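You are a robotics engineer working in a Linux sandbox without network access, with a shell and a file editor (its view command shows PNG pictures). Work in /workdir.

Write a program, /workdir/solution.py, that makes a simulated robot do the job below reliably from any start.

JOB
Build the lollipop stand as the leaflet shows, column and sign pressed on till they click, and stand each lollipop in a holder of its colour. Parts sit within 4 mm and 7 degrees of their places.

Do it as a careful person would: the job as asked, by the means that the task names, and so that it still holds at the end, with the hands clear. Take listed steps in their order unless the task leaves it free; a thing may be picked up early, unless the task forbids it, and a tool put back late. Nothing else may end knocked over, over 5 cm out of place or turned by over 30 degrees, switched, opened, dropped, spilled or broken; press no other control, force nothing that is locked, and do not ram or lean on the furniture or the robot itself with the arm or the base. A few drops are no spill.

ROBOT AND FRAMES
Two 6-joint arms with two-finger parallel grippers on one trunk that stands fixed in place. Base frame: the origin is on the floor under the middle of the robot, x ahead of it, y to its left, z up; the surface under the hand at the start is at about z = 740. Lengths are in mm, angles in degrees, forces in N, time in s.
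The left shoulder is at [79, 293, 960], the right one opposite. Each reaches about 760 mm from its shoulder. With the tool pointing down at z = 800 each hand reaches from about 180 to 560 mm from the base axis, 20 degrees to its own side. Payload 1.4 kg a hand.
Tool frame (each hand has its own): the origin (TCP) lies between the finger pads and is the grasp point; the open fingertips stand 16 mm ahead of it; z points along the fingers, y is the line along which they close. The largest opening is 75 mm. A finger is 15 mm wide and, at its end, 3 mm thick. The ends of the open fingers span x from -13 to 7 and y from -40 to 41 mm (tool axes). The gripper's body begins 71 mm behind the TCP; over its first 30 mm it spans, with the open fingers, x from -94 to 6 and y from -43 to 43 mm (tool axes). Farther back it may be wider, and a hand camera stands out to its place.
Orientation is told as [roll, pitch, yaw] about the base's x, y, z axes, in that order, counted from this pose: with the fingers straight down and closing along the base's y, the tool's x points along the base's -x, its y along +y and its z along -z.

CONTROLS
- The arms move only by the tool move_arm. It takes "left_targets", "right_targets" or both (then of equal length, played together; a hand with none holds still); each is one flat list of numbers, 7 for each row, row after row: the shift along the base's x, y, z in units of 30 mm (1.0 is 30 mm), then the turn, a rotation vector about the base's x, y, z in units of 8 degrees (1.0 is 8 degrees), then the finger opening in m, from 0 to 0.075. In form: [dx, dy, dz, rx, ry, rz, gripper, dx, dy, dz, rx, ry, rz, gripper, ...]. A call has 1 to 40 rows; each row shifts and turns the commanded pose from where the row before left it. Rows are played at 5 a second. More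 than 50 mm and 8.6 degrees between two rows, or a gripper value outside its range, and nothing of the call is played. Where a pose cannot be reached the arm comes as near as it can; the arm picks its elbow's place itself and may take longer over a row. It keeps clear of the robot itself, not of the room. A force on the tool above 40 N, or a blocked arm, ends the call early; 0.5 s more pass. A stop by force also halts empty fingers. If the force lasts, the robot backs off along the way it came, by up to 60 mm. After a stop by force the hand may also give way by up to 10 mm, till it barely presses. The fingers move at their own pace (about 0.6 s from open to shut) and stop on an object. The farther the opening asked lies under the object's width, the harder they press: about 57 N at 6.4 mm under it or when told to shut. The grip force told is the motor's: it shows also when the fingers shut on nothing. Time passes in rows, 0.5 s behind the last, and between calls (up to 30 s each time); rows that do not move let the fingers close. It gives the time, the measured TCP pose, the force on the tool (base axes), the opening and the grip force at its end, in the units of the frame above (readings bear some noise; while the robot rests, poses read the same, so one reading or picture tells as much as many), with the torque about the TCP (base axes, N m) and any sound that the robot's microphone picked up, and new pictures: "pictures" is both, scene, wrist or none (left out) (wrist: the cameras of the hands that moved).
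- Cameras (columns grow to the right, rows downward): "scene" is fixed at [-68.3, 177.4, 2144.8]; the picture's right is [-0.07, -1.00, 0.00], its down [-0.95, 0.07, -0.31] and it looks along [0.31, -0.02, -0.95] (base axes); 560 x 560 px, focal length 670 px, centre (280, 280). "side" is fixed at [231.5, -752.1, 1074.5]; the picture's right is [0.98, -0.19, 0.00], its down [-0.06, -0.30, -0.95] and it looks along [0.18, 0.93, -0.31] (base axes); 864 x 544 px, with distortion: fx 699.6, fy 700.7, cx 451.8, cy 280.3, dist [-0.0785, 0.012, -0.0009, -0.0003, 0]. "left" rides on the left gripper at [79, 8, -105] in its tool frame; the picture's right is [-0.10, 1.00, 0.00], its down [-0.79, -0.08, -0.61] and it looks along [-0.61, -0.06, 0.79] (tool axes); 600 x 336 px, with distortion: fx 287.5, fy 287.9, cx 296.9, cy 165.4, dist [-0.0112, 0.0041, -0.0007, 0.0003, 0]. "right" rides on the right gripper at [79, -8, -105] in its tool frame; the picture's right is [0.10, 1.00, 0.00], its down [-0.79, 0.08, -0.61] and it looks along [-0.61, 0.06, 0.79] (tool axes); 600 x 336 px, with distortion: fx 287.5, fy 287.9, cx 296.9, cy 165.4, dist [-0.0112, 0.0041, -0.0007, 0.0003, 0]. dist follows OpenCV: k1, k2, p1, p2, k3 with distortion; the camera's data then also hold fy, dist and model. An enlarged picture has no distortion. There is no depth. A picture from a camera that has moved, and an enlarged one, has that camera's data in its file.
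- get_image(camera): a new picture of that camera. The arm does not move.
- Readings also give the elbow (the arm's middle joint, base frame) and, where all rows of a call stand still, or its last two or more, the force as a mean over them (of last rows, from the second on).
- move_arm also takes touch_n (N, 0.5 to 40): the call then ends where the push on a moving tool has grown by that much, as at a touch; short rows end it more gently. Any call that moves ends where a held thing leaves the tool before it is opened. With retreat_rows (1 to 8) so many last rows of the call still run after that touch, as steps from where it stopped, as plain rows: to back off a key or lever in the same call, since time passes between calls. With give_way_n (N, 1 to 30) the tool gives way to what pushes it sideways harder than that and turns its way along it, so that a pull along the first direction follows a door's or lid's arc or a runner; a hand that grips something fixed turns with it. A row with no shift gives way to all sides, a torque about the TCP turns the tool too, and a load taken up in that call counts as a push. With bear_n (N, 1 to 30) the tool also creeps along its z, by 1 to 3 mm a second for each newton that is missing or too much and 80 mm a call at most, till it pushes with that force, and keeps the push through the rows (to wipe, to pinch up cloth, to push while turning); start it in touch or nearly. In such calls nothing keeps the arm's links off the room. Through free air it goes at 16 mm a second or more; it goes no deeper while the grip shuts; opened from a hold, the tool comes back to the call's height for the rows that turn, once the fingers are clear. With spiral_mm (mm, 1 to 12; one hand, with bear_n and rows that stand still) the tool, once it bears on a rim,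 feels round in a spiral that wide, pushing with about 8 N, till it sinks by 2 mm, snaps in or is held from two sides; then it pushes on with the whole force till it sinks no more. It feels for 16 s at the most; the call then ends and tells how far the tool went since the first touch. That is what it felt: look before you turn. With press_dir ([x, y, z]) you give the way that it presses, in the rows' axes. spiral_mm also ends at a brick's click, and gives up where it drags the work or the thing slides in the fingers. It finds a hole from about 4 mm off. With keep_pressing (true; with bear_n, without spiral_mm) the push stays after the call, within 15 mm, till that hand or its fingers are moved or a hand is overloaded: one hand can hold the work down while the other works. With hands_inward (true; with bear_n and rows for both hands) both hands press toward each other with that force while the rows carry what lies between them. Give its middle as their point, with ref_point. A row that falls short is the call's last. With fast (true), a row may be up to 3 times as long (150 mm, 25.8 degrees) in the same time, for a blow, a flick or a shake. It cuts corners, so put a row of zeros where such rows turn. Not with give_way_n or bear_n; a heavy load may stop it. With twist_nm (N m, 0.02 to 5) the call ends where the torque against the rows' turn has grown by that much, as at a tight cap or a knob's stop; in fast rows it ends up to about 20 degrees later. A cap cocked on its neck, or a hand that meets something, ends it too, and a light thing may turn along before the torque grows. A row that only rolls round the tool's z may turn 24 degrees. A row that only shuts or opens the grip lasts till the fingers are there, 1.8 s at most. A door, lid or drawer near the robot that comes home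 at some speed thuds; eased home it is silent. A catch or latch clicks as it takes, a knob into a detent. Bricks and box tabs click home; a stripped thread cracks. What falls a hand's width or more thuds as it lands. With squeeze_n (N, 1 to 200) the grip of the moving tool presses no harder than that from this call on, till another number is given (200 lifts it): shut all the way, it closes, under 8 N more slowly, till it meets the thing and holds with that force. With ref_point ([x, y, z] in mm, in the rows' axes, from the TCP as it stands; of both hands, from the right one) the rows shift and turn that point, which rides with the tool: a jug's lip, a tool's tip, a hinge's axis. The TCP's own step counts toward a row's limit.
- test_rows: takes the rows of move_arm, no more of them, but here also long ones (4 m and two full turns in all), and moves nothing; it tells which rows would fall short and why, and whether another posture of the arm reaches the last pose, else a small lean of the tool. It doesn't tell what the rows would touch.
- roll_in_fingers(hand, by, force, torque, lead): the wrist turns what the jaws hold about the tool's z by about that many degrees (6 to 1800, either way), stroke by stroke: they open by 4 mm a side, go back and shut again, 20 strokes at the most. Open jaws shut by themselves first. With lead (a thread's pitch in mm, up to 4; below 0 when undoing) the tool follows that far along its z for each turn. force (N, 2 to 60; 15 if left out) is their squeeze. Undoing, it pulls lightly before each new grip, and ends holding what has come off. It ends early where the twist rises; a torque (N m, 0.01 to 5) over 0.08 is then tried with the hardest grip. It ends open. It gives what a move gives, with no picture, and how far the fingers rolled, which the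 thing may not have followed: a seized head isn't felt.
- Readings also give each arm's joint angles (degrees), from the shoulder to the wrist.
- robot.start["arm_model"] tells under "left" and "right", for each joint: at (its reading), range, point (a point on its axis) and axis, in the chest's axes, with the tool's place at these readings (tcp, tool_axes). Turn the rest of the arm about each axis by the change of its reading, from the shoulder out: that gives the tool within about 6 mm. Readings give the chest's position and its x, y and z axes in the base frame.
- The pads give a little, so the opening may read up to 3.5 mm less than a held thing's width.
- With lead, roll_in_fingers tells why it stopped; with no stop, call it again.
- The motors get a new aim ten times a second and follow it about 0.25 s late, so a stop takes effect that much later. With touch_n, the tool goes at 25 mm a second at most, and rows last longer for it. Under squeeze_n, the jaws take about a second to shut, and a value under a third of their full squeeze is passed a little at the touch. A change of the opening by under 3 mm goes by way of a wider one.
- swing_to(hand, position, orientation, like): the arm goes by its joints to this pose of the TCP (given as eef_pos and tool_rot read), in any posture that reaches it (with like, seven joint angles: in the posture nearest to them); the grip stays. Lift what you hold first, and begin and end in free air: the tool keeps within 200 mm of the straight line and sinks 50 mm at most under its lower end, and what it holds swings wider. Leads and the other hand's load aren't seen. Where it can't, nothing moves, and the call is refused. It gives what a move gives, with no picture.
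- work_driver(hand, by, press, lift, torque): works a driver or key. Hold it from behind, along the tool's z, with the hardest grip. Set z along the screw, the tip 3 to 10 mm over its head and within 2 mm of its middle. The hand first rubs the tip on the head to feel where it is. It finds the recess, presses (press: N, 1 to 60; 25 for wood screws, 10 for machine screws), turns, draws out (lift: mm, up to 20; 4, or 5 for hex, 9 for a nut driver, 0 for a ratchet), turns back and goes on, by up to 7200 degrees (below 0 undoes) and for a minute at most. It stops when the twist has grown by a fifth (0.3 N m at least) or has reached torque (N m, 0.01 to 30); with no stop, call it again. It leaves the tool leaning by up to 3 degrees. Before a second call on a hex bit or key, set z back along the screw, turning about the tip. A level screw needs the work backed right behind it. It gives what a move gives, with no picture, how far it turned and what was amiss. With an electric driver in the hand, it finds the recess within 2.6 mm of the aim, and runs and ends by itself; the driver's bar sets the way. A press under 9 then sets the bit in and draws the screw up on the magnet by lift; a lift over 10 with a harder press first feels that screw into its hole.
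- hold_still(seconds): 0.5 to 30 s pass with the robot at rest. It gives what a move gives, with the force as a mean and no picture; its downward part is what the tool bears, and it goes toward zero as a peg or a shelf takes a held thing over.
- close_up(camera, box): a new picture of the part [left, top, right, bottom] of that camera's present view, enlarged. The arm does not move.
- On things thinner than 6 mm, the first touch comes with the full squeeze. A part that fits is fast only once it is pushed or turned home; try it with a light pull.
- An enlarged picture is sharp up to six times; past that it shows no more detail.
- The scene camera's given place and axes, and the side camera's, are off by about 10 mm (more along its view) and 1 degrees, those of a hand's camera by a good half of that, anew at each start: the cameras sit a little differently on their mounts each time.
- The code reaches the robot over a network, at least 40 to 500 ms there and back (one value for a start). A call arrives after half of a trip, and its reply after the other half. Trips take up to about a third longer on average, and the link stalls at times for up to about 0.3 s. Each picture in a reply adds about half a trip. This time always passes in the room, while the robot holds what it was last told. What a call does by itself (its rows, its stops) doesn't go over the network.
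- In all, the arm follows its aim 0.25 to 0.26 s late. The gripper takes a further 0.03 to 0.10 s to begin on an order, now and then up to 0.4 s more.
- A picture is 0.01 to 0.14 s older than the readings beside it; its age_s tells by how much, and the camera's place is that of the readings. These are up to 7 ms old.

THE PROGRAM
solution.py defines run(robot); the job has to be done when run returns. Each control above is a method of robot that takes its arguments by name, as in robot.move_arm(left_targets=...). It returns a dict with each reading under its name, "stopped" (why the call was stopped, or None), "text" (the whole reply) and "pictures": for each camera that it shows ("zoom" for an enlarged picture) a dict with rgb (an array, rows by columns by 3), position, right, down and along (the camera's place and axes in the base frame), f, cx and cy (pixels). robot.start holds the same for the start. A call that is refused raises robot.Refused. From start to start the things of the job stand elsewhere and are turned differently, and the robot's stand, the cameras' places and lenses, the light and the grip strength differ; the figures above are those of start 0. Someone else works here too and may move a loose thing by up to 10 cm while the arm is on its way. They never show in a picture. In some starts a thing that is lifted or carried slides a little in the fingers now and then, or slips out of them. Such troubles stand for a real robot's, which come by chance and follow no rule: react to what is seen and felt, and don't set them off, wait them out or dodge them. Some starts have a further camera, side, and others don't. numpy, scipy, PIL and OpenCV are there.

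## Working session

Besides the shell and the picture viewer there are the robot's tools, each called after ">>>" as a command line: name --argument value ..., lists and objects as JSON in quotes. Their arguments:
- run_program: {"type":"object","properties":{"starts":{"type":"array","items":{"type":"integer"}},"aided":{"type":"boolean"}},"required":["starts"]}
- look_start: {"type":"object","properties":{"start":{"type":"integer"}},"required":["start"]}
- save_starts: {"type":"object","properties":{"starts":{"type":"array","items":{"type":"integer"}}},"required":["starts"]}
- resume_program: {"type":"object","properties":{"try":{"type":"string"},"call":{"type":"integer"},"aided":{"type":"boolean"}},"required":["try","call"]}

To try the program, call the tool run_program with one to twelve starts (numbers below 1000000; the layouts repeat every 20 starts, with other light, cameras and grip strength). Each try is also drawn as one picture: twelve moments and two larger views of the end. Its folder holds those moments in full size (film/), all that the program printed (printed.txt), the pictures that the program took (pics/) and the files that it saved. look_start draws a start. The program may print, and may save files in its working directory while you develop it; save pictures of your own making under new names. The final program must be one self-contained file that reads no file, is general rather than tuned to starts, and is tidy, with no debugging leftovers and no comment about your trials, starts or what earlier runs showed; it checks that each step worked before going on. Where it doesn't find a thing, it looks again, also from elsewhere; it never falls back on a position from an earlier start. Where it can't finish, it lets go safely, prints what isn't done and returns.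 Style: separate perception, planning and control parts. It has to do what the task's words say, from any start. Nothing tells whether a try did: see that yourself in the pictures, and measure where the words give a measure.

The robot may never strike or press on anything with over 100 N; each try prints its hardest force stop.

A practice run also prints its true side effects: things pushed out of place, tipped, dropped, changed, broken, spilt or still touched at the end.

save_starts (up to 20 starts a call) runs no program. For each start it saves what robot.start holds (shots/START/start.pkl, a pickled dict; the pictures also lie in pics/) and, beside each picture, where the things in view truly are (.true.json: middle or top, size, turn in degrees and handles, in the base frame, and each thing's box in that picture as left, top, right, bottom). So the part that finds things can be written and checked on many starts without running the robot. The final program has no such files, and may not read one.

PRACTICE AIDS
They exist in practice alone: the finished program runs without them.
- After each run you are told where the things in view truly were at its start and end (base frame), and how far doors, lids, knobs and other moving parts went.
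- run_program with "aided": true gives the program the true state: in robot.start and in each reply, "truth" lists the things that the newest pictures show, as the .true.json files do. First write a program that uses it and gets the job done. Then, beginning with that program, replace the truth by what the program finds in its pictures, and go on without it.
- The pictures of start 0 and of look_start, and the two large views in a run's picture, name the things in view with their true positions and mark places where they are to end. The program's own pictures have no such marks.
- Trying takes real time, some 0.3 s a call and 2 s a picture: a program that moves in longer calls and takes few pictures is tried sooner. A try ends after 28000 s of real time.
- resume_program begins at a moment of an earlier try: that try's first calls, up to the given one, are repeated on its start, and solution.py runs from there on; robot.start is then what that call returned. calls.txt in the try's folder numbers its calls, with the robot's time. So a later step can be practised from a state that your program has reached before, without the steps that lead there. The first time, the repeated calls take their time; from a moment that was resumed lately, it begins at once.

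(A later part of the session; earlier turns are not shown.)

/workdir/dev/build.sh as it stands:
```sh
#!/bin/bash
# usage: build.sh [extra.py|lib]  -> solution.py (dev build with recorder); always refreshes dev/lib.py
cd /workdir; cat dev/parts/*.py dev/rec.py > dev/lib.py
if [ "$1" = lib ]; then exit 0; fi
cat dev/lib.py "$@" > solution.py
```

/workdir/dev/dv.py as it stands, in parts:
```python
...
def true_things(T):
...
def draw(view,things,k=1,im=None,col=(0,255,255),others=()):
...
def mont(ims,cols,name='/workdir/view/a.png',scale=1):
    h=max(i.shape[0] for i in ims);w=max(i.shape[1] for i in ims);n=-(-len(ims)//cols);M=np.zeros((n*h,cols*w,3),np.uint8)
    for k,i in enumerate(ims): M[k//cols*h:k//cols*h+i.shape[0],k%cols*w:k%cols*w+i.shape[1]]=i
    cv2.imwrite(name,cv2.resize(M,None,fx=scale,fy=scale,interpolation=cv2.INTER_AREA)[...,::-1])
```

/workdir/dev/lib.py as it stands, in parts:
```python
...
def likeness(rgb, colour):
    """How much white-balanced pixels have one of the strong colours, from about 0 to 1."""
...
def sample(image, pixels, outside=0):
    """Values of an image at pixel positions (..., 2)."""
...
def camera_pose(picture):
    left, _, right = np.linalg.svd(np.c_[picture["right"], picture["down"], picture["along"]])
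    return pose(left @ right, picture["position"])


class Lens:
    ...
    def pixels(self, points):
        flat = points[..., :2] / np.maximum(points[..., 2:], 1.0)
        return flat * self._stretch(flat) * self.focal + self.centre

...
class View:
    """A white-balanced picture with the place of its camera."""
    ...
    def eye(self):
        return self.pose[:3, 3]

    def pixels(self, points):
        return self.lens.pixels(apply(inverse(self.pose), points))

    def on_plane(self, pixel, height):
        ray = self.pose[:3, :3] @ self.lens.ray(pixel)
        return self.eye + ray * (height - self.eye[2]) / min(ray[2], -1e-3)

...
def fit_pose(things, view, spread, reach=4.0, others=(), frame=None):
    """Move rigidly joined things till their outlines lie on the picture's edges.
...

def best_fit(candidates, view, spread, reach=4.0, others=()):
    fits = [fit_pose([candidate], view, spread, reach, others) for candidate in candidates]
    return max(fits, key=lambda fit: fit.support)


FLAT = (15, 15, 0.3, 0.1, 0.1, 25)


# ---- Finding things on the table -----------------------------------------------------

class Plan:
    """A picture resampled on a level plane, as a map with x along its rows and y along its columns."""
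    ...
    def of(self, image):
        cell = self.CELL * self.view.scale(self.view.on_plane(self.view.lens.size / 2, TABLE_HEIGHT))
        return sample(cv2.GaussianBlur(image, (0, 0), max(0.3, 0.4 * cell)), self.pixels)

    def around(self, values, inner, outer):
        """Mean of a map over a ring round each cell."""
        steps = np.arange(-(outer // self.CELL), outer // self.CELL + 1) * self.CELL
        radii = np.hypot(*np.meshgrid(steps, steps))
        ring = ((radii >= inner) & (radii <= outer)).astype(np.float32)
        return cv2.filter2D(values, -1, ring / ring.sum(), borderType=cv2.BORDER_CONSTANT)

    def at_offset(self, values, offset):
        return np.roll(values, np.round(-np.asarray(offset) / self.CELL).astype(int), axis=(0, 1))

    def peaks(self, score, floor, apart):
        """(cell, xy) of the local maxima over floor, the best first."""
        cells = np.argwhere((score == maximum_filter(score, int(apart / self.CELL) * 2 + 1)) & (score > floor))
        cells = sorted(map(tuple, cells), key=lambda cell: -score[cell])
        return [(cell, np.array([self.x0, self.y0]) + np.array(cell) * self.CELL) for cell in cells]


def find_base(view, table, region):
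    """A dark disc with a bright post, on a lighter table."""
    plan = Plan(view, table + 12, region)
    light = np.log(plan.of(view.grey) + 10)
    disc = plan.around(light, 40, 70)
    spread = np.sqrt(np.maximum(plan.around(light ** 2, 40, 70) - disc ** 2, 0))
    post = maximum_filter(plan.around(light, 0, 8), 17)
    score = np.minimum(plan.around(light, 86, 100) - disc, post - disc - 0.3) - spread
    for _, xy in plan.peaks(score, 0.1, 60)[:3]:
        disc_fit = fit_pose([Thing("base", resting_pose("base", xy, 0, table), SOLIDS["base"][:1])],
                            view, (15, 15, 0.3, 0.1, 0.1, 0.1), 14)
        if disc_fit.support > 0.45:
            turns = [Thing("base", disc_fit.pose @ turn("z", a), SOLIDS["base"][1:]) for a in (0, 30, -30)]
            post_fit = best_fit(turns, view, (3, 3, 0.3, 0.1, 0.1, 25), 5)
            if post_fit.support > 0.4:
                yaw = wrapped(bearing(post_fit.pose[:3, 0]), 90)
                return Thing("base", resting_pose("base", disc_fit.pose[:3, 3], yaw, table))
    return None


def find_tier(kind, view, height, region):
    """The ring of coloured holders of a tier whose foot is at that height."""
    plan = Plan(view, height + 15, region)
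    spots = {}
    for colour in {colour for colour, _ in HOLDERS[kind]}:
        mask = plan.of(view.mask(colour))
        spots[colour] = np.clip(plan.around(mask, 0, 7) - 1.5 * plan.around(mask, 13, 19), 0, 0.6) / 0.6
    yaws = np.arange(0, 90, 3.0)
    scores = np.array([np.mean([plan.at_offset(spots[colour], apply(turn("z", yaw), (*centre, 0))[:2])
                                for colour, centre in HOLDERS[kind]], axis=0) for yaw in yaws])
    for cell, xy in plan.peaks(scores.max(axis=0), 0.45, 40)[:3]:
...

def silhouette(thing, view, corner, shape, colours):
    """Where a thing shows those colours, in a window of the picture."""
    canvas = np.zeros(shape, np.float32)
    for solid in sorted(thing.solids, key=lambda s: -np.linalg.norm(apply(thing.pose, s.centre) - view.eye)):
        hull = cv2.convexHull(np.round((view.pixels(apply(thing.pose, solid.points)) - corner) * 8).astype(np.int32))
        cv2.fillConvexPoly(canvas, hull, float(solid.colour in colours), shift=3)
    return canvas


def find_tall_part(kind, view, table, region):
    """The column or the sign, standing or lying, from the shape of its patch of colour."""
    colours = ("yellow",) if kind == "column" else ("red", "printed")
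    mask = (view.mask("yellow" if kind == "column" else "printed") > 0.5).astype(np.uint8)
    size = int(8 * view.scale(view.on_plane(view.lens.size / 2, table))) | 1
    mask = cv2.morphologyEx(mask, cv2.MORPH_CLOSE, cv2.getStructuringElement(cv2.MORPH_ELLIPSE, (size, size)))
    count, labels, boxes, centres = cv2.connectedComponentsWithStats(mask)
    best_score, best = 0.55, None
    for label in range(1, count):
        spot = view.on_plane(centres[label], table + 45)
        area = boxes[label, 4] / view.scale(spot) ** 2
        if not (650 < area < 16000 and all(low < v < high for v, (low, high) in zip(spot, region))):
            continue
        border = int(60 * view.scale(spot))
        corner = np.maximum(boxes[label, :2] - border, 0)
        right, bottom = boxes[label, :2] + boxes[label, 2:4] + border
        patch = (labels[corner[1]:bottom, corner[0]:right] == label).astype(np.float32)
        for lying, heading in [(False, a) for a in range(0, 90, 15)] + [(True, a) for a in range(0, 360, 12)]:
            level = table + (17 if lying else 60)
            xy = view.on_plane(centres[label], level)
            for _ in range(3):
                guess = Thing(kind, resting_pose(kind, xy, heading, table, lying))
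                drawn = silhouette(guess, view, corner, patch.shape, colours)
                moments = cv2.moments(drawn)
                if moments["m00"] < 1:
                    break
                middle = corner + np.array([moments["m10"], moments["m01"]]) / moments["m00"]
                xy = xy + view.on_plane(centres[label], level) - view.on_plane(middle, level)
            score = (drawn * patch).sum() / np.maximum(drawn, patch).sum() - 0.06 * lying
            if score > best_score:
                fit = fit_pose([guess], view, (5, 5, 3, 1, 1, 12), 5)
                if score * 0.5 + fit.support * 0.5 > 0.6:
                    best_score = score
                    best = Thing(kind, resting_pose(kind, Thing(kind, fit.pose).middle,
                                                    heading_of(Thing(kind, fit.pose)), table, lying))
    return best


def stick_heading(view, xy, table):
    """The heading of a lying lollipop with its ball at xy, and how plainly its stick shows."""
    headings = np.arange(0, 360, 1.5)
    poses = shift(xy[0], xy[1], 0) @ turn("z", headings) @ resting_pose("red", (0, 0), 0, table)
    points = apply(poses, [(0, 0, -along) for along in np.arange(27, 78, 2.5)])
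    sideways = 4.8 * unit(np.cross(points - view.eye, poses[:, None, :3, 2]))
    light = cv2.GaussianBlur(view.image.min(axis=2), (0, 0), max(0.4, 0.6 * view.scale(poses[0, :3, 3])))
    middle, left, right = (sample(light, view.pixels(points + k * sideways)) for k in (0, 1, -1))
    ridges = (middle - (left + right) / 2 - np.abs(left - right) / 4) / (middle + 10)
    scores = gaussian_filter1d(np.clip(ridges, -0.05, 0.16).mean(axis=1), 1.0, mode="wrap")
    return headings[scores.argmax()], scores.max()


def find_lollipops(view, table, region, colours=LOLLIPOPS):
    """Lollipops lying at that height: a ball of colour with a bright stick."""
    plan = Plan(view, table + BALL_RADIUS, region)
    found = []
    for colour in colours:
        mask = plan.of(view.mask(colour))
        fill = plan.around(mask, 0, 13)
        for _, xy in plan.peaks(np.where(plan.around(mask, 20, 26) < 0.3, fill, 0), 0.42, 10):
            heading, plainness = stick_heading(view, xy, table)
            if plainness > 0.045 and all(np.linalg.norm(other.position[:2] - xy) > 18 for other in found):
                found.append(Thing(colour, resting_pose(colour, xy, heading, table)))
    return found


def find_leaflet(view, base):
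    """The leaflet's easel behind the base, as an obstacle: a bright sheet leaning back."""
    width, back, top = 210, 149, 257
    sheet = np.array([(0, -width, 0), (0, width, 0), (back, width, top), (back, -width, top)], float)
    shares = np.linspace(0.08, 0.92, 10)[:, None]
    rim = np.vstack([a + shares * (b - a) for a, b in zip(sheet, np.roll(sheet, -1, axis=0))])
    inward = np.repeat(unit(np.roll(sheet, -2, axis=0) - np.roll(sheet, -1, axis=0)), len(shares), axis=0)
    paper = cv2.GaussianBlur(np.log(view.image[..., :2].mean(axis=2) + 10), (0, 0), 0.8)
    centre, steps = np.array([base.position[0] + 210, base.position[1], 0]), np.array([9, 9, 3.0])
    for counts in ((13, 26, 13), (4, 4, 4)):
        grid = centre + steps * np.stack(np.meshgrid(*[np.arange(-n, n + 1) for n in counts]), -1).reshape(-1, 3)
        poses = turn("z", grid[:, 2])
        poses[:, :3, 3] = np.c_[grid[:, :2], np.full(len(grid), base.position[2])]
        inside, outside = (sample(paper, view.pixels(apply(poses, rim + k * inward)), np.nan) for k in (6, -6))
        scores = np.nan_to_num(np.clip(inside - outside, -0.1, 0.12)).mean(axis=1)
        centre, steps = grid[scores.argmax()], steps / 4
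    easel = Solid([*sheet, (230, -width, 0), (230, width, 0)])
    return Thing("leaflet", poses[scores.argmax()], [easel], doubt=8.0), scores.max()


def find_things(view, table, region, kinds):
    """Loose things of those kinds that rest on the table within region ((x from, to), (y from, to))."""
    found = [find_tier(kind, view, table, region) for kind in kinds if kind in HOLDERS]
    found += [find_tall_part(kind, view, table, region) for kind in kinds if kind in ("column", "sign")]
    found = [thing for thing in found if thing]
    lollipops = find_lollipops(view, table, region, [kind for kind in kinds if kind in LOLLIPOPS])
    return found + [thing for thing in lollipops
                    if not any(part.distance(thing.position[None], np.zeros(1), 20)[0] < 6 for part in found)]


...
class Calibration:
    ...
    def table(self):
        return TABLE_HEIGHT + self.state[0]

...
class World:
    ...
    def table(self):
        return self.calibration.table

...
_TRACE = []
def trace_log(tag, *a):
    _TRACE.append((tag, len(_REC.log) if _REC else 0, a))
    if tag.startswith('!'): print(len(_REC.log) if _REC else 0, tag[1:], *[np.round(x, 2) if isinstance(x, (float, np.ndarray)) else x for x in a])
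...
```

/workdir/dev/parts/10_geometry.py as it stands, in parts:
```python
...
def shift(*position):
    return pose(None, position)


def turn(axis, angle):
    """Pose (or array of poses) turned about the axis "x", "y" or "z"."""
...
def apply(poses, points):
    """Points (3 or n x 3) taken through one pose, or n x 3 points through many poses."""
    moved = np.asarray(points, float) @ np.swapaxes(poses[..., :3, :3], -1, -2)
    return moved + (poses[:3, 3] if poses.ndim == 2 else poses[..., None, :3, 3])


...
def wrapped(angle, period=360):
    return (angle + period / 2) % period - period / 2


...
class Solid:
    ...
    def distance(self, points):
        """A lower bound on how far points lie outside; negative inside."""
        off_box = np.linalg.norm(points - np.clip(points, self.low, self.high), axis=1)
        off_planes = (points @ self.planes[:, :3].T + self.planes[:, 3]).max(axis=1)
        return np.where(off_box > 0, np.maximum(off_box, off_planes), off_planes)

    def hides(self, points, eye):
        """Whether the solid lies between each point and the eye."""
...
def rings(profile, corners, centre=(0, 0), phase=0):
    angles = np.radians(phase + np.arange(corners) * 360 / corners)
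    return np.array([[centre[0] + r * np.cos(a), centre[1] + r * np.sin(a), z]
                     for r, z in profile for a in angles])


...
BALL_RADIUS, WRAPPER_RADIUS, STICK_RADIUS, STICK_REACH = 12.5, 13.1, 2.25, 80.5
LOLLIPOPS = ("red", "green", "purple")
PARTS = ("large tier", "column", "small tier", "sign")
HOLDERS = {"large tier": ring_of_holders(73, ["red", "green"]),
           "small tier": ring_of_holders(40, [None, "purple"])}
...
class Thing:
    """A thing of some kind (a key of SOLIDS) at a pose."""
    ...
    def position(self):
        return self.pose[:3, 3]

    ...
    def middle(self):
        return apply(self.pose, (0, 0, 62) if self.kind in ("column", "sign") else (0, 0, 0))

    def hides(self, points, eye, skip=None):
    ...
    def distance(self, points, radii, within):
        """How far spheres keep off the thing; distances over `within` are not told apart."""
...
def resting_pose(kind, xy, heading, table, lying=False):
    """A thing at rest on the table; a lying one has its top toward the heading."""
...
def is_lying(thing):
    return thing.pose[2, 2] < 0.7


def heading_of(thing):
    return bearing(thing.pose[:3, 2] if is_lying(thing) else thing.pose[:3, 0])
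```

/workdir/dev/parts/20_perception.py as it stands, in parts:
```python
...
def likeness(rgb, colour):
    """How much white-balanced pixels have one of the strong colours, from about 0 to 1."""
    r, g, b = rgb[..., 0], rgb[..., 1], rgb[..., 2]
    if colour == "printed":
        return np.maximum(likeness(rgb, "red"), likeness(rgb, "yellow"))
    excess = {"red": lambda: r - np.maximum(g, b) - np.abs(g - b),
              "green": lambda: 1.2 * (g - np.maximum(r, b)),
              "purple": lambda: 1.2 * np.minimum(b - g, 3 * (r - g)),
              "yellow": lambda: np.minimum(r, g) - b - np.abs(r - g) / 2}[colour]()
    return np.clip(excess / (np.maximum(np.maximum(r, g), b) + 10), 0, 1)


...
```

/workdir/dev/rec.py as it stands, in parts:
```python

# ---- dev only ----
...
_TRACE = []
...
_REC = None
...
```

View /workdir/view/a.png

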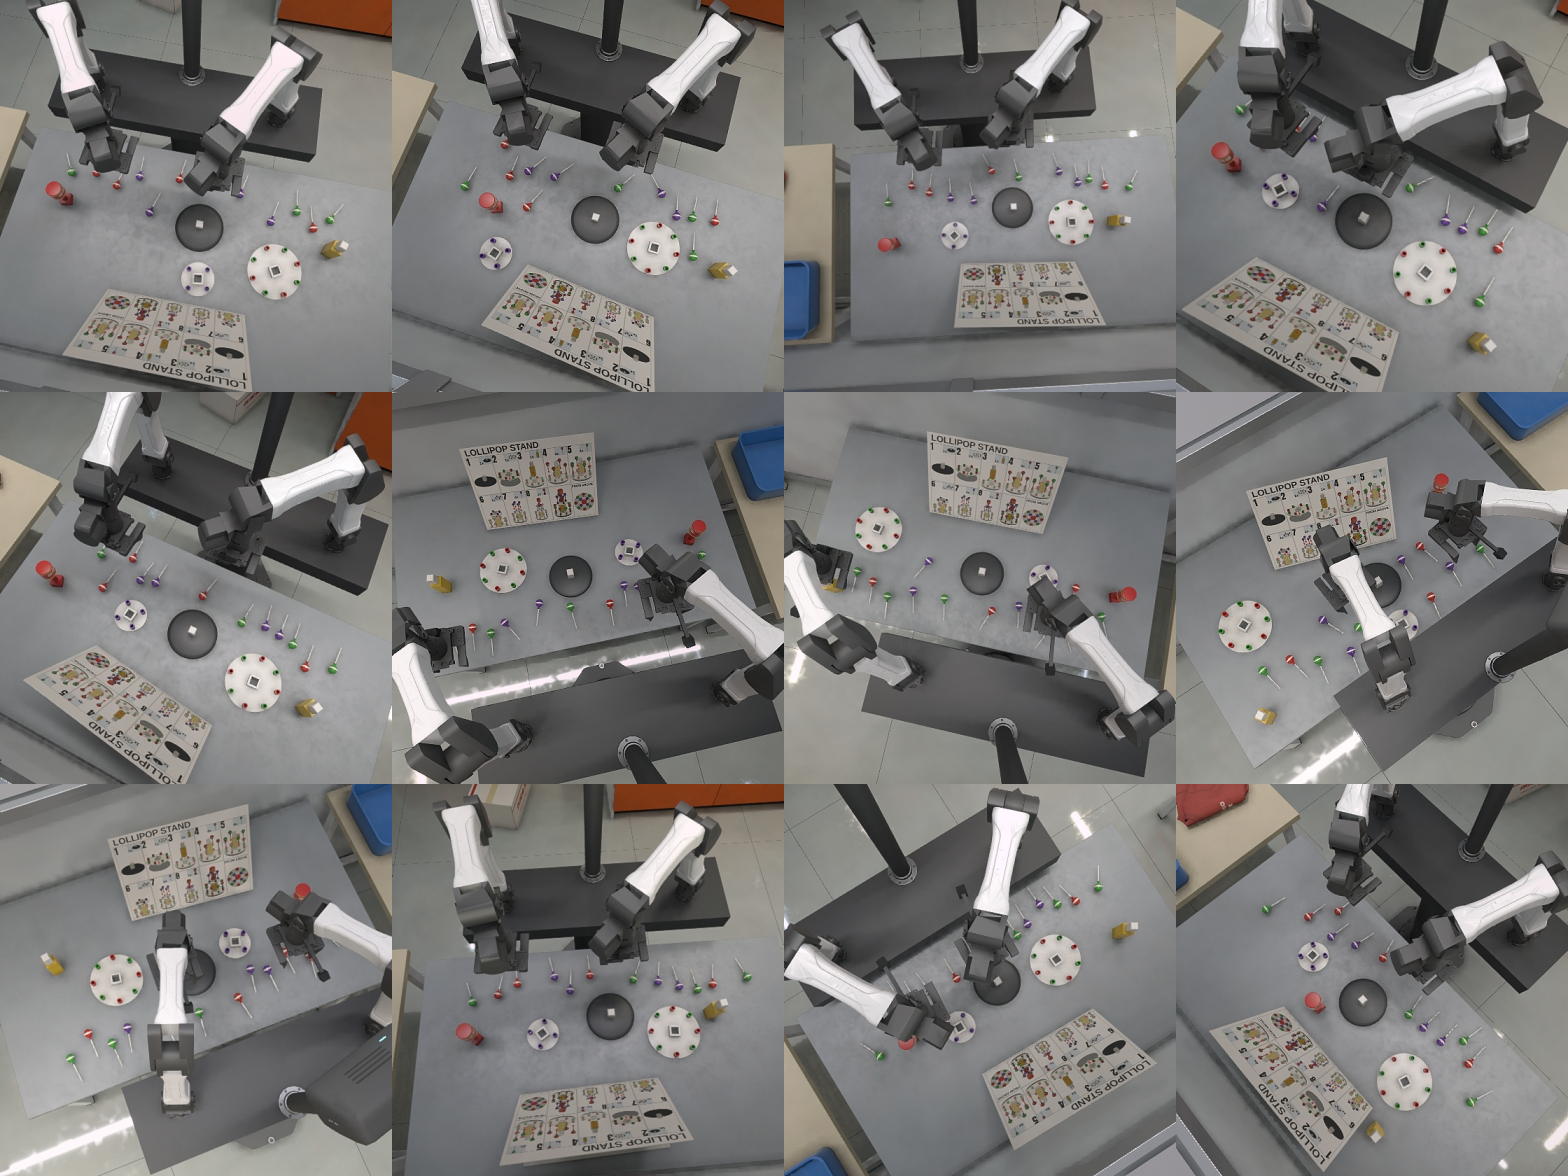

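```bash
cd /workdir; python3 - <<'E'
p='/workdir/dev/parts/20_perception.py';s=open(p).read()
a=s.index("def best_fit(");b=s.index("# ---- Finding things on the table")
s=s[:a]+'''def best_fit(candidates, view, spread, reach=4.0, others=()):
    fits = [fit_pose([candidate], view, spread, reach, others) for candidate in candidates]
    return max(fits, key=lambda fit: fit.support * fit.count ** 0.25)


'''+s[b:]
a=s.index("def find_base(");b=s.index("def silhouette(")
s=s[:a]+'''def find_base(view, table, region):
    """A dark disc with a bright post, on a lighter table."""
    plan = Plan(view, table + 12, region)
    light = np.log(plan.of(view.grey) + 10)
    ways = rings([(1, 0)], 24)[:, :2]
    rim = np.mean([np.clip(plan.at_offset(light, 90 * way) - plan.at_offset(light, 68 * way), -0.25, 0.25)
                   for way in ways], axis=0)
    for cell, xy in plan.peaks(rim, 0.1, 60)[:4]:
        top = sample(view.grey, view.pixels(rings([(r, table + 52) for r in (0, 7, 14)], 8, xy)))
        if np.log(np.percentile(top, 80) + 10) > plan.around(light, 40, 66)[cell] + 0.35:
            return Thing("base", resting_pose("base", xy, 0, table))
    return None


def find_tier(kind, view, height, region):
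    """The ring of coloured holders of a tier whose foot is at that height: [(score, thing)]."""
    plan = Plan(view, height + 15, region)
    spots = {}
    for colour in {colour for colour, _ in HOLDERS[kind]}:
        mask = plan.of(view.mask(colour))
        spots[colour] = np.clip(plan.around(mask, 0, 7) - 1.5 * plan.around(mask, 13, 19), 0, 0.6) / 0.6
    yaws = np.arange(0, 90, 3.0)
    scores = np.array([np.mean([plan.at_offset(spots[colour], apply(turn("z", yaw), (*centre, 0))[:2])
                                for colour, centre in HOLDERS[kind]], axis=0) for yaw in yaws])
    best = scores.max(axis=0)
    return [(best[cell], Thing(kind, resting_pose(kind, xy, yaws[scores[:, cell[0], cell[1]].argmax()], height)))
            for cell, xy in plan.peaks(best, 0.5 if kind == "large tier" else 0.6, 40)]


'''+s[b:]
a=s.index("def find_tall_part(");b=s.index("def stick_heading(")
s=s[:a]+'''def find_tall_part(kind, view, table, region):
    """The column or the sign, standing or lying, from the shape of its patch of colour: [(score, thing)]."""
    colours = ("yellow",) if kind == "column" else ("red", "printed")
    mask = (view.mask("yellow" if kind == "column" else "printed") > 0.3).astype(np.uint8)
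    size = int(8 * view.scale(view.on_plane(view.lens.size / 2, table))) | 1
    mask = cv2.morphologyEx(mask, cv2.MORPH_CLOSE, cv2.getStructuringElement(cv2.MORPH_ELLIPSE, (size, size)))
    count, labels, boxes, centres = cv2.connectedComponentsWithStats(mask)
    found = []
    for label in range(1, count):
        spot = view.on_plane(centres[label], table + 45)
        area = boxes[label, 4] / view.scale(spot) ** 2
        if not (800 < area < 16000 and all(low < v < high for v, (low, high) in zip(spot, region))):
            continue
        border = int(60 * view.scale(spot))
        corner = np.maximum(boxes[label, :2] - border, 0)
        window = np.s_[corner[1]:boxes[label, 1] + boxes[label, 3] + border,
                       corner[0]:boxes[label, 0] + boxes[label, 2] + border]
        patch = (labels[window] == label).astype(np.float32)
        if kind == "sign" and (view.mask("red")[window] * patch).sum() < 0.4 * patch.sum():
            continue
        options = []
        for lying, heading in [(False, a) for a in range(0, 90, 10)] + [(True, a) for a in range(0, 360, 10)]:
            level = table + (17 if lying else 60)
            xy = view.on_plane(centres[label], level)
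            for _ in range(3):
                guess = Thing(kind, resting_pose(kind, xy, heading, table, lying))
                drawn = silhouette(guess, view, corner, patch.shape, colours)
                moments = cv2.moments(drawn)
                middle = corner + np.array([moments["m10"], moments["m01"]]) / max(moments["m00"], 1)
                xy = xy + view.on_plane(centres[label], level) - view.on_plane(middle, level)
            options.append(((drawn * patch).sum() / np.maximum(drawn, patch).sum() - 0.06 * lying, guess))
        found.append(max(options, key=lambda option: option[0]))
    return [(score, thing) for score, thing in found if score > 0.55]


'''+s[b:]
a=s.index("def find_lollipops(");b=s.index("def find_leaflet(")
s=s[:a]+'''def find_lollipops(colour, view, table, region):
    """Lollipops lying at that height, each a ball of colour with a bright stick: [(score, thing)]."""
    plan = Plan(view, table + BALL_RADIUS, region)
    mask = plan.of(view.mask(colour))
    fill, beside = plan.around(mask, 0, 13), plan.around(mask, 20, 26)
    found = []
    for cell, xy in plan.peaks(np.where(beside < 0.3, fill, 0), 0.42, 14):
        heading, plainness = stick_heading(view, xy, table)
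        if plainness > 0.02 and all(np.linalg.norm(other.position[:2] - xy) > 20 for _, other in found):
            score = fill[cell] - beside[cell] + 4 * min(plainness, 0.1)
            found.append((score, Thing(colour, resting_pose(colour, xy, heading, table))))
    return found


'''+s[b:]
a=s.index("def find_things(")
s=s[:a]+'''def find_things(view, table, region, kinds, known=()):
    """Things of those kinds that rest on the table within region ((x from, to), (y from, to)), the best first.

    What belongs to the known things, or lies behind them, is left out.
    """
    found = []
    for kind in sorted(kinds, key=lambda kind: kind in LOLLIPOPS):
        finder = find_tier if kind in HOLDERS else find_lollipops if kind in LOLLIPOPS else find_tall_part
        for score, thing in sorted(finder(kind, view, table, region), key=lambda option: -option[0]):
            middle = thing.middle[None]
            taken = [*known, *(other for _, other in found if other.kind in PARTS)]
            if not any(other.distance(middle, np.zeros(1), 20)[0] < 5 or other.hides(middle, view.eye)[0]
                       for other in taken):
                found.append((score, thing))
    trace_log("found", [(t.kind, round(float(s), 2), t.position) for s, t in found])
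    return [thing for _, thing in found]


def mosaic(wide, tiles, factor):
    """A picture enlarged by factor, with close-ups laid over their parts of it."""
    size = np.array(wide["rgb"].shape[1::-1]) * factor
    big = {**wide, **{key: wide[key] * factor for key in ("f", "cx", "cy")}}
    big["rgb"] = cv2.resize(wide["rgb"], tuple(size), interpolation=cv2.INTER_CUBIC)
    for tile in tiles:
        scale = big["f"] / tile["f"]
        corner = np.array([big["cx"] - scale * tile["cx"], big["cy"] - scale * tile["cy"]]) + (scale - 1) / 2
        cv2.warpAffine(tile["rgb"], np.c_[np.eye(2) * scale, corner], tuple(size), big["rgb"],
                       borderMode=cv2.BORDER_TRANSPARENT)
    return big

'''
s=s.replace('''        return apply(self.pose, (0, 0, 62) if self.kind in ("column", "sign") else (0, 0, 0))''','')
s=s.replace('''    return Thing("leaflet", poses[scores.argmax()], [easel], doubt=8.0), scores.max()''','''    return Thing("leaflet", poses[scores.argmax()], [easel], doubt=8.0)''')
open(p,'w').write(s)
p='/workdir/dev/parts/10_geometry.py';s=open(p).read()
s=s.replace('''        return apply(self.pose, (0, 0, 62) if self.kind in ("column", "sign") else (0, 0, 0))''','''        return apply(self.pose, (0, 0, 62 if self.kind in ("column", "sign") else 0 if self.kind in LOLLIPOPS else 12))''')
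open(p,'w').write(s)
E
cat >> dev/dv.py <<'E'
def unpack(r):
    r=dict(r)
    if r.get('pictures'): r['pictures']={k:{**p,'rgb':cv2.imdecode(p['rgb'],1)} for k,p in r['pictures'].items()}
    return r
def load(d): return pickle.load(open(d+'/log.pkl','rb'))
E
dev/build.sh lib; cat > dev/x/t1.py <<'E'
import sys; sys.path.insert(0,'/workdir/dev')
from dv import *
import lib
ims=[];REG=((130,860),(-640,760));bases={}
for arg in sys.argv[1:]:
    s=int(arg.strip('m'))
    if 'm' in arg:
        D=load(f'runs/008_start{s}');P=[next(iter(unpack(r)['pictures'].values())) for n,k,r in D['log'] if n in('get_image','close_up')];p=mosaic(P[0],P[1:],2)
    else: p=pickle.load(open(f'shots/{s}/start.pkl','rb'))['pictures']['scene']
    v=View(p,camera_pose(p));t0=time.time()
    T=true_things(json.load(open(f'shots/{s}/pics/000_scene.true.json'))['things'])
    b=find_base(v,740,REG);L=find_leaflet(v,b) if b else None;F=find_things(v,740,REG,PARTS+LOLLIPOPS,[x for x in (b,L) if x]);S=[x[1] for x in lib._TRACE[-1][2][0]]
    E=[];bad=[];used=set();good=[];off=[]
    for f,sc in zip(F,S):
        c=min([t for t in T if t.kind==f.kind] or T,key=lambda t:np.linalg.norm(t.position-f.position));d=np.linalg.norm(c.position-f.position)
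        a=wrapped(heading_of(f)-heading_of(c),360 if f.kind in LOLLIPOPS else 90)
        if d>50 or (abs(a)>9 and f.kind not in('sign','column')) or (f.kind in PARTS and is_lying(f)): bad.append((f.kind[:3],sc,*map(int,f.position[:2]),int(d),int(a)))
        if d<50: used.add(id(c));E.append(d);good.append((f.kind,sc));off.append(f.position-c.position)
    if b: bases[s]=(b.position-np.median(off,0),shift(*-np.median(off,0))@L.pose)
    print(arg,'base',b and bases[s][0][:2].round(),'err',int(np.median(E)),'parts',[x[1] for x in good if x[0] in PARTS],'pop',min(x[1] for x in good if x[0] in LOLLIPOPS),'bad',bad,'miss',[t.kind[:3] for t in T if id(t) not in used],round(time.time()-t0,1))
    ims.append(draw(v,F+[x for x in (b,L) if x]))
if len(bases)>15: pickle.dump(bases,open('dev/bases.pkl','wb'))
mont(ims[-3:],3,scale=.55)
E
python3 dev/x/t1.py $(seq 0 19) m0 m6 m19
```

```text
0 base None err 23 parts [0.74, 0.64] pop 0.83 bad [('red', 0.59, 680, -20, 327, -71)] miss ['sma', 'pur', 'sig'] 2.4
1 base [428. 117.] err 11 parts [0.98, 0.93] pop 0.91 bad [('red', 0.93, 318, -266, 13, -71), ('red', 0.92, 424, -330, 126, 97)] miss ['gre', 'pur', 'col', 'sig'] 3.4
2 base [480. 114.] err 13 parts [1.0, 0.63, 1.0, 0.78] pop 0.96 bad [('red', 0.96, 328, -260, 16, -80)] miss [] 3.6
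3 base [479. 115.] err 17 parts [0.96, 0.69, 0.82] pop 0.83 bad [] miss ['col'] 3.3
4 base [382.  66.] err 24 parts [1.0, 1.0, 0.73] pop 0.77 bad [] miss ['red', 'red', 'red', 'pur', 'col'] 3.5
5 base [480.  17.] err 23 parts [0.96, 1.0] pop 0.73 bad [('red', 0.46, 534, -496, 197, 81), ('red', 0.44, 492, -486, 180, 68), ('red', 0.32, 524, -464, 163, 51), ('gre', 0.73, 368, -406, 35, 64)] miss ['col', 'sig'] 3.6
6 base [380. -24.] err 30 parts [1.0, 1.0] pop 0.96 bad [('sig', 0.73, 178, -597, 50, -34), ('gre', 0.96, 412, 410, 21, -102)] miss ['red', 'col', 'sig'] 4.0
7 base [526.  66.] err 21 parts [1.0, 0.84, 1.0, 0.79] pop 0.72 bad [('gre', 0.72, 534, -394, 26, -99)] miss ['red', 'gre', 'red', 'pur'] 3.4
8 base [428. 167.] err 16 parts [1.0, 0.75, 0.82] pop 0.93 bad [] miss ['red', 'red', 'pur', 'col'] 4.9
9 base [174. 218.] err 32 parts [1.0] pop 0.73 bad [('gre', 0.73, 280, 272, 32, -49)] miss ['sma', 'red', 'col', 'sig'] 4.7
10 base None err 10 parts [1.0, 0.74, 1.0, 0.62] pop 0.92 bad [('red', 0.56, 706, -136, 318, -88), ('red', 0.35, 572, -298, 216, -142)] miss ['red', 'red', 'gre', 'pur', 'sig'] 2.1
11 base [428.  17.] err 7 parts [1.0, 0.56, 0.98] pop 0.89 bad [] miss ['sig'] 3.1
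12 base [224. 126.] err 18 parts [0.66] pop 0.9 bad [('red', 0.91, 380, -278, 118, 29)] miss ['lar', 'sma', 'red', 'red', 'pur', 'pur', 'sig'] 3.3
13 base [527. 120.] err 13 parts [0.98, 1.0, 0.85] pop 0.91 bad [] miss ['col'] 4.9
14 base [479.  64.] err 18 parts [0.99, 0.89, 0.79] pop 0.74 bad [('pur', 0.74, 398, -170, 18, -61)] miss ['col'] 4.1
15 base [474. 175.] err 15 parts [0.99, 0.64, 1.0, 0.83] pop 0.9 bad [] miss ['gre', 'pur'] 3.1
16 base [480. -35.] err 18 parts [1.0, 0.83, 0.95, 0.68] pop 0.94 bad [] miss [] 4.2
17 base [845.  60.] err 32 parts [1.0, 0.64, 0.66] pop 0.79 bad [('red', 0.65, 674, -132, 268, -74), ('red', 0.58, 700, -52, 295, -31)] miss ['sma', 'gre', 'red', 'gre'] 3.1
18 base [427.  16.] err 11 parts [0.97, 1.0, 0.57] pop 0.81 bad [('sma', 0.73, 412, -238, 72, -3)] miss ['red', 'gre', 'red', 'gre', 'pur', 'col'] 5.0
19 base [393.  26.] err 25 parts [0.73, 0.98] pop 0.88 bad [] miss ['red', 'gre', 'gre', 'red', 'gre', 'gre', 'pur', 'pur', 'pur', 'pur', 'col', 'sig'] 2.5
m0 base [423. 171.] err 24 parts [1.0, 0.7, 1.0, 0.82] pop 1.02 bad [] miss [] 5.5
m6 base [384. -28.] err 30 parts [1.0, 1.0, 0.93] pop 1.08 bad [('red', 0.23, 194, -564, 222, 60)] miss ['col'] 5.1
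m19 base [377.  20.] err 25 parts [1.0, 1.0, 0.77] pop 0.97 bad [] miss ['col'] 4.0
```

```bash
cd /workdir; cat > dev/x/t2.py <<'E'
import sys; sys.path.insert(0,'/workdir/dev')
from dv import *
ims=[]
for arg in sys.argv[1:]:
    s=int(arg.strip('m'));k=1
    if 'm' in arg:
        D=load(f'runs/008_start{s}');P=[next(iter(unpack(r)['pictures'].values())) for n,k,r in D['log'] if n in('get_image','close_up')];p=mosaic(P[0],P[1:],2);k=2
    else: p=pickle.load(open(f'shots/{s}/start.pkl','rb'))['pictures']['scene']
    v=View(p,camera_pose(p))
    for t in true_things(json.load(open(f'shots/{s}/pics/000_scene.true.json'))['things']):
        if t.kind in('column','sign'):
            c=(np.array(t.box[:2])+t.box[2:])/2*k;w=36*k
            im=cv2.getRectSubPix(np.clip(v.image,0,255).astype(np.uint8),(2*w,2*w),tuple(c));m=(likeness(im.astype(np.float32),'yellow' if t.kind=='column' else 'printed')*400).clip(0,255).astype(np.uint8)
            ims+=[cv2.resize(im,(170,170),interpolation=cv2.INTER_NEAREST),cv2.resize(cv2.merge([m,m,np.where(m>104,0,m).astype(np.uint8)]),(170,170),interpolation=cv2.INTER_NEAREST)]
mont(ims,8)
E
python3 dev/x/t2.py m0 m6 m19 1 5 11 13 3
```

```text
Traceback (most recent call last):
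  File "/workdir/dev/x/t2.py", line 12, in <module>
    c=(np.array(t.box[:2])+t.box[2:])/2*k;w=36*k
                ~~~~~^^^^
TypeError: 'NoneType' object is not subscriptable
```

View /workdir/view/a.png

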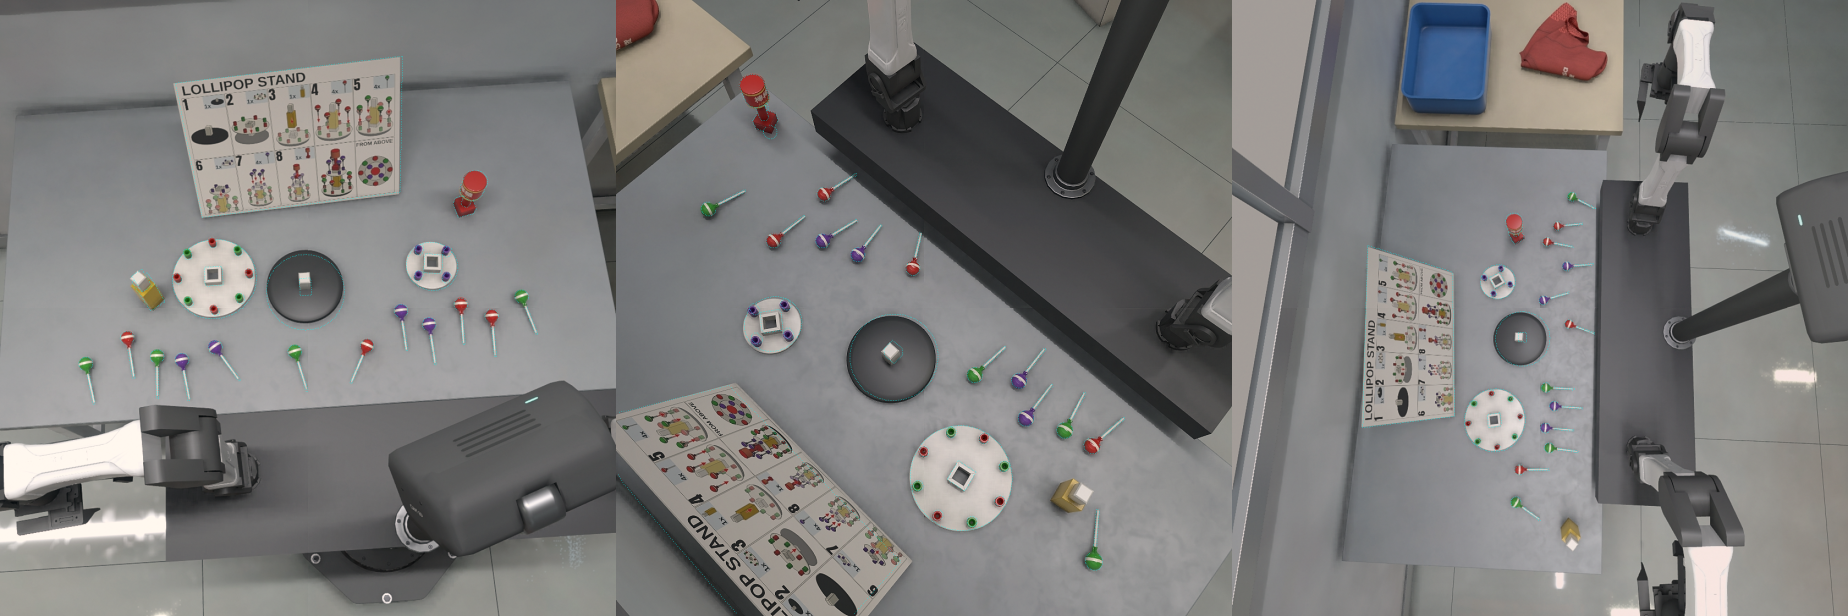

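```bash
cd /workdir; sed -i 's/c=(np.array(t.box\[:2\])+t.box\[2:\])\/2\*k;w=36\*k/c=v.pixels(t.middle);w=44*k/' dev/x/t2.py; python3 dev/x/t2.py m0 m6 m19 1 5 11 13 3
```

```text
(no output)
```

View /workdir/view/a.png

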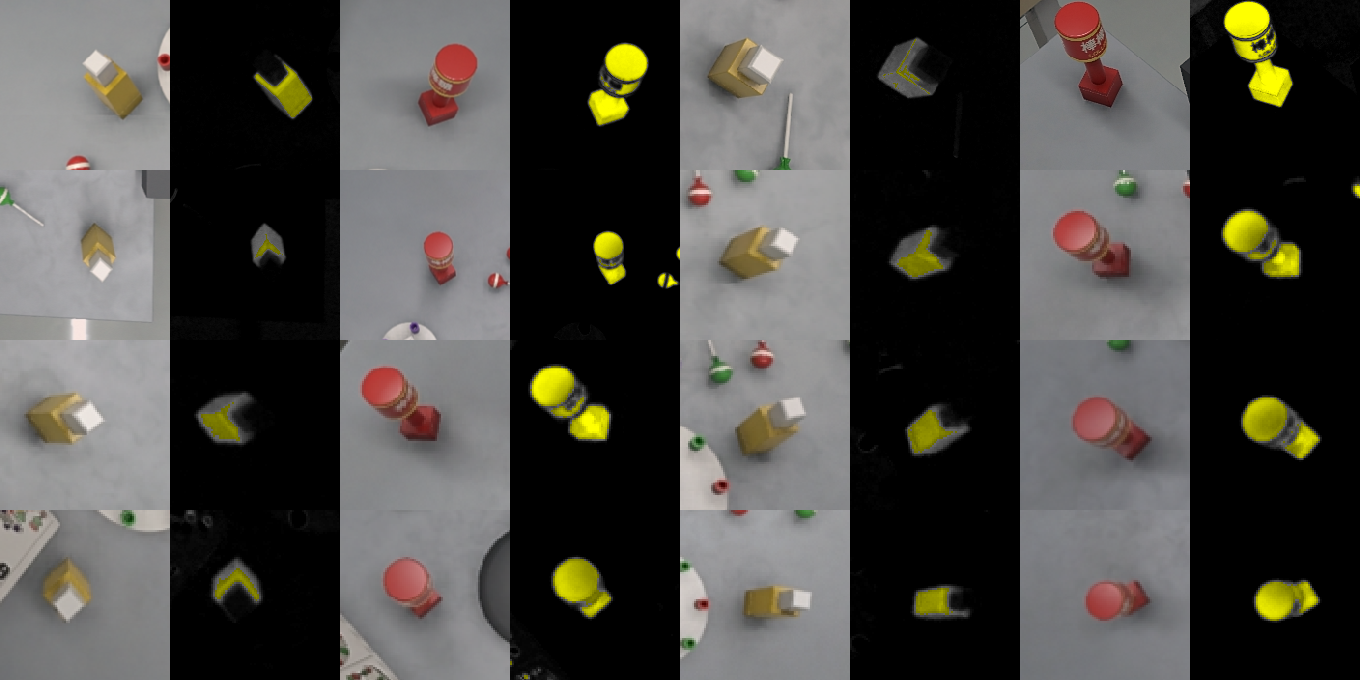

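```bash
cd /workdir; python3 - <<'E'
p='/workdir/dev/parts/20_perception.py';s=open(p).read()
s=s.replace('''    if colour == "printed":
        return np.maximum(likeness(rgb, "red"), likeness(rgb, "yellow"))
''','')
s=s.replace('''              "yellow": lambda: np.minimum(r, g) - b - np.abs(r - g) / 2}[colour]()''','''              "yellow": lambda: 1.5 * (g - b) - 1.5 * np.maximum(r - g - 0.8 * (g - b), 2 * (g - r)).clip(0),
              "printed": lambda: 1.15 * (r - g) + 0.3 * (g - b) - np.maximum(b - r, 0)}[colour]()''')
s=s.replace('''        if np.log(np.percentile(top, 80) + 10) > plan.around(light, 40, 66)[cell] + 0.35:
''','''        disc = plan.around(light, 40, 66)[cell]
        even = plan.around(light ** 2, 40, 66)[cell] - disc ** 2 < 0.3 ** 2
        if even and np.log(np.percentile(top, 80) + 10) > disc + 0.35:
''')
s=s.replace("plan.peaks(rim, 0.1, 60)","plan.peaks(rim, 0.12, 60)")
open(p,'w').write(s)
E
dev/build.sh lib; python3 dev/x/t1.py $(seq 0 19) m0 m6 m19 | cut -c1-230
```

```text
0 base None err 23 parts [0.74, 0.81] pop 0.83 bad [('red', 0.59, 680, -20, 327, -71)] miss ['sma', 'pur', 'sig'] 2.3
1 base [428. 117.] err 11 parts [0.98, 0.88, 0.93, 0.9] pop 0.91 bad [('red', 0.93, 318, -266, 13, -71)] miss ['gre', 'pur'] 3.3
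2 base [480. 114.] err 12 parts [1.0, 0.88, 1.0, 0.9] pop 0.96 bad [('red', 0.96, 328, -260, 16, -80)] miss [] 3.6
3 base [479. 115.] err 17 parts [0.96, 0.8, 0.69, 0.9] pop 0.83 bad [] miss [] 3.1
4 base [382.  66.] err 24 parts [1.0, 0.84, 1.0, 0.9] pop 0.77 bad [] miss ['red', 'red', 'red', 'pur'] 3.0
5 base [480.  17.] err 23 parts [0.96, 0.85, 1.0, 0.93] pop 0.73 bad [('gre', 0.73, 368, -406, 35, 64)] miss [] 3.2
6 base [379. -26.] err 27 parts [1.0, 0.63, 1.0] pop 0.96 bad [('sig', 0.78, 177, -597, 51, -24), ('gre', 0.96, 412, 410, 21, -102)] miss ['red', 'sig'] 3.3
7 base [526.  66.] err 21 parts [1.0, 0.9, 1.0, 0.9] pop 0.72 bad [('gre', 0.72, 534, -394, 26, -99)] miss ['red', 'gre', 'red', 'pur'] 3.2
8 base [428. 167.] err 16 parts [1.0, 0.75, 0.9] pop 0.93 bad [] miss ['red', 'red', 'pur', 'col'] 3.6
9 base None err 30 parts [1.0, 0.74, 0.6] pop 0.73 bad [('red', 0.76, 588, 64, 220, -20), ('red', 0.64, 514, 8, 127, -114), ('red', 0.63, 568, 74, 212, -68), ('gre', 0.73, 280, 272, 32, -49)] miss ['sma', 'red'] 2.4
10 base None err 10 parts [1.0, 0.85, 1.0, 0.62] pop 0.92 bad [('red', 0.56, 706, -136, 318, -88), ('red', 0.35, 572, -298, 216, -142)] miss ['red', 'red', 'gre', 'pur', 'sig'] 2.3
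11 base [428.  17.] err 7 parts [1.0, 0.85, 0.98, 0.89] pop 0.89 bad [] miss [] 3.2
12 base [382.  68.] err 18 parts [0.98, 0.87, 0.74] pop 0.9 bad [('red', 0.91, 380, -278, 118, 29)] miss ['red', 'red', 'pur', 'pur', 'sig'] 3.2
13 base [526. 120.] err 13 parts [0.98, 0.86, 1.0, 0.89] pop 0.91 bad [] miss [] 3.9
14 base [478.  64.] err 18 parts [0.99, 0.82, 0.89, 0.89] pop 0.74 bad [('pur', 0.74, 398, -170, 18, -61)] miss [] 2.9
15 base [474. 175.] err 15 parts [0.99, 0.88, 1.0, 0.92] pop 0.9 bad [] miss ['gre', 'pur'] 2.7
16 base [480. -35.] err 18 parts [1.0, 0.9, 0.95, 0.63] pop 0.94 bad [] miss [] 2.9
17 base None err 33 parts [1.0, 0.84, 0.91] pop 0.79 bad [('red', 0.65, 674, -132, 268, -74), ('red', 0.58, 700, -52, 295, -31)] miss ['sma', 'gre', 'red', 'gre'] 2.3
18 base [427.  16.] err 10 parts [0.97, 0.75, 1.0, 0.86] pop 0.81 bad [('sma', 0.73, 412, -238, 72, -3)] miss ['red', 'gre', 'red', 'gre', 'pur'] 2.8
19 base [393.  29.] err 24 parts [0.73, 0.74, 0.98] pop 0.88 bad [] miss ['red', 'gre', 'gre', 'red', 'gre', 'gre', 'pur', 'pur', 'pur', 'pur', 'sig'] 2.7
m0 base [423. 170.] err 24 parts [1.0, 0.86, 1.0, 0.91] pop 1.02 bad [] miss [] 5.1
m6 base [382. -30.] err 27 parts [1.0, 0.88, 1.0, 0.95] pop 1.08 bad [('red', 0.23, 194, -564, 222, 60)] miss [] 4.6
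m19 base [377.  21.] err 25 parts [1.0, 0.86, 1.0, 0.89] pop 0.97 bad [] miss [] 3.9
```

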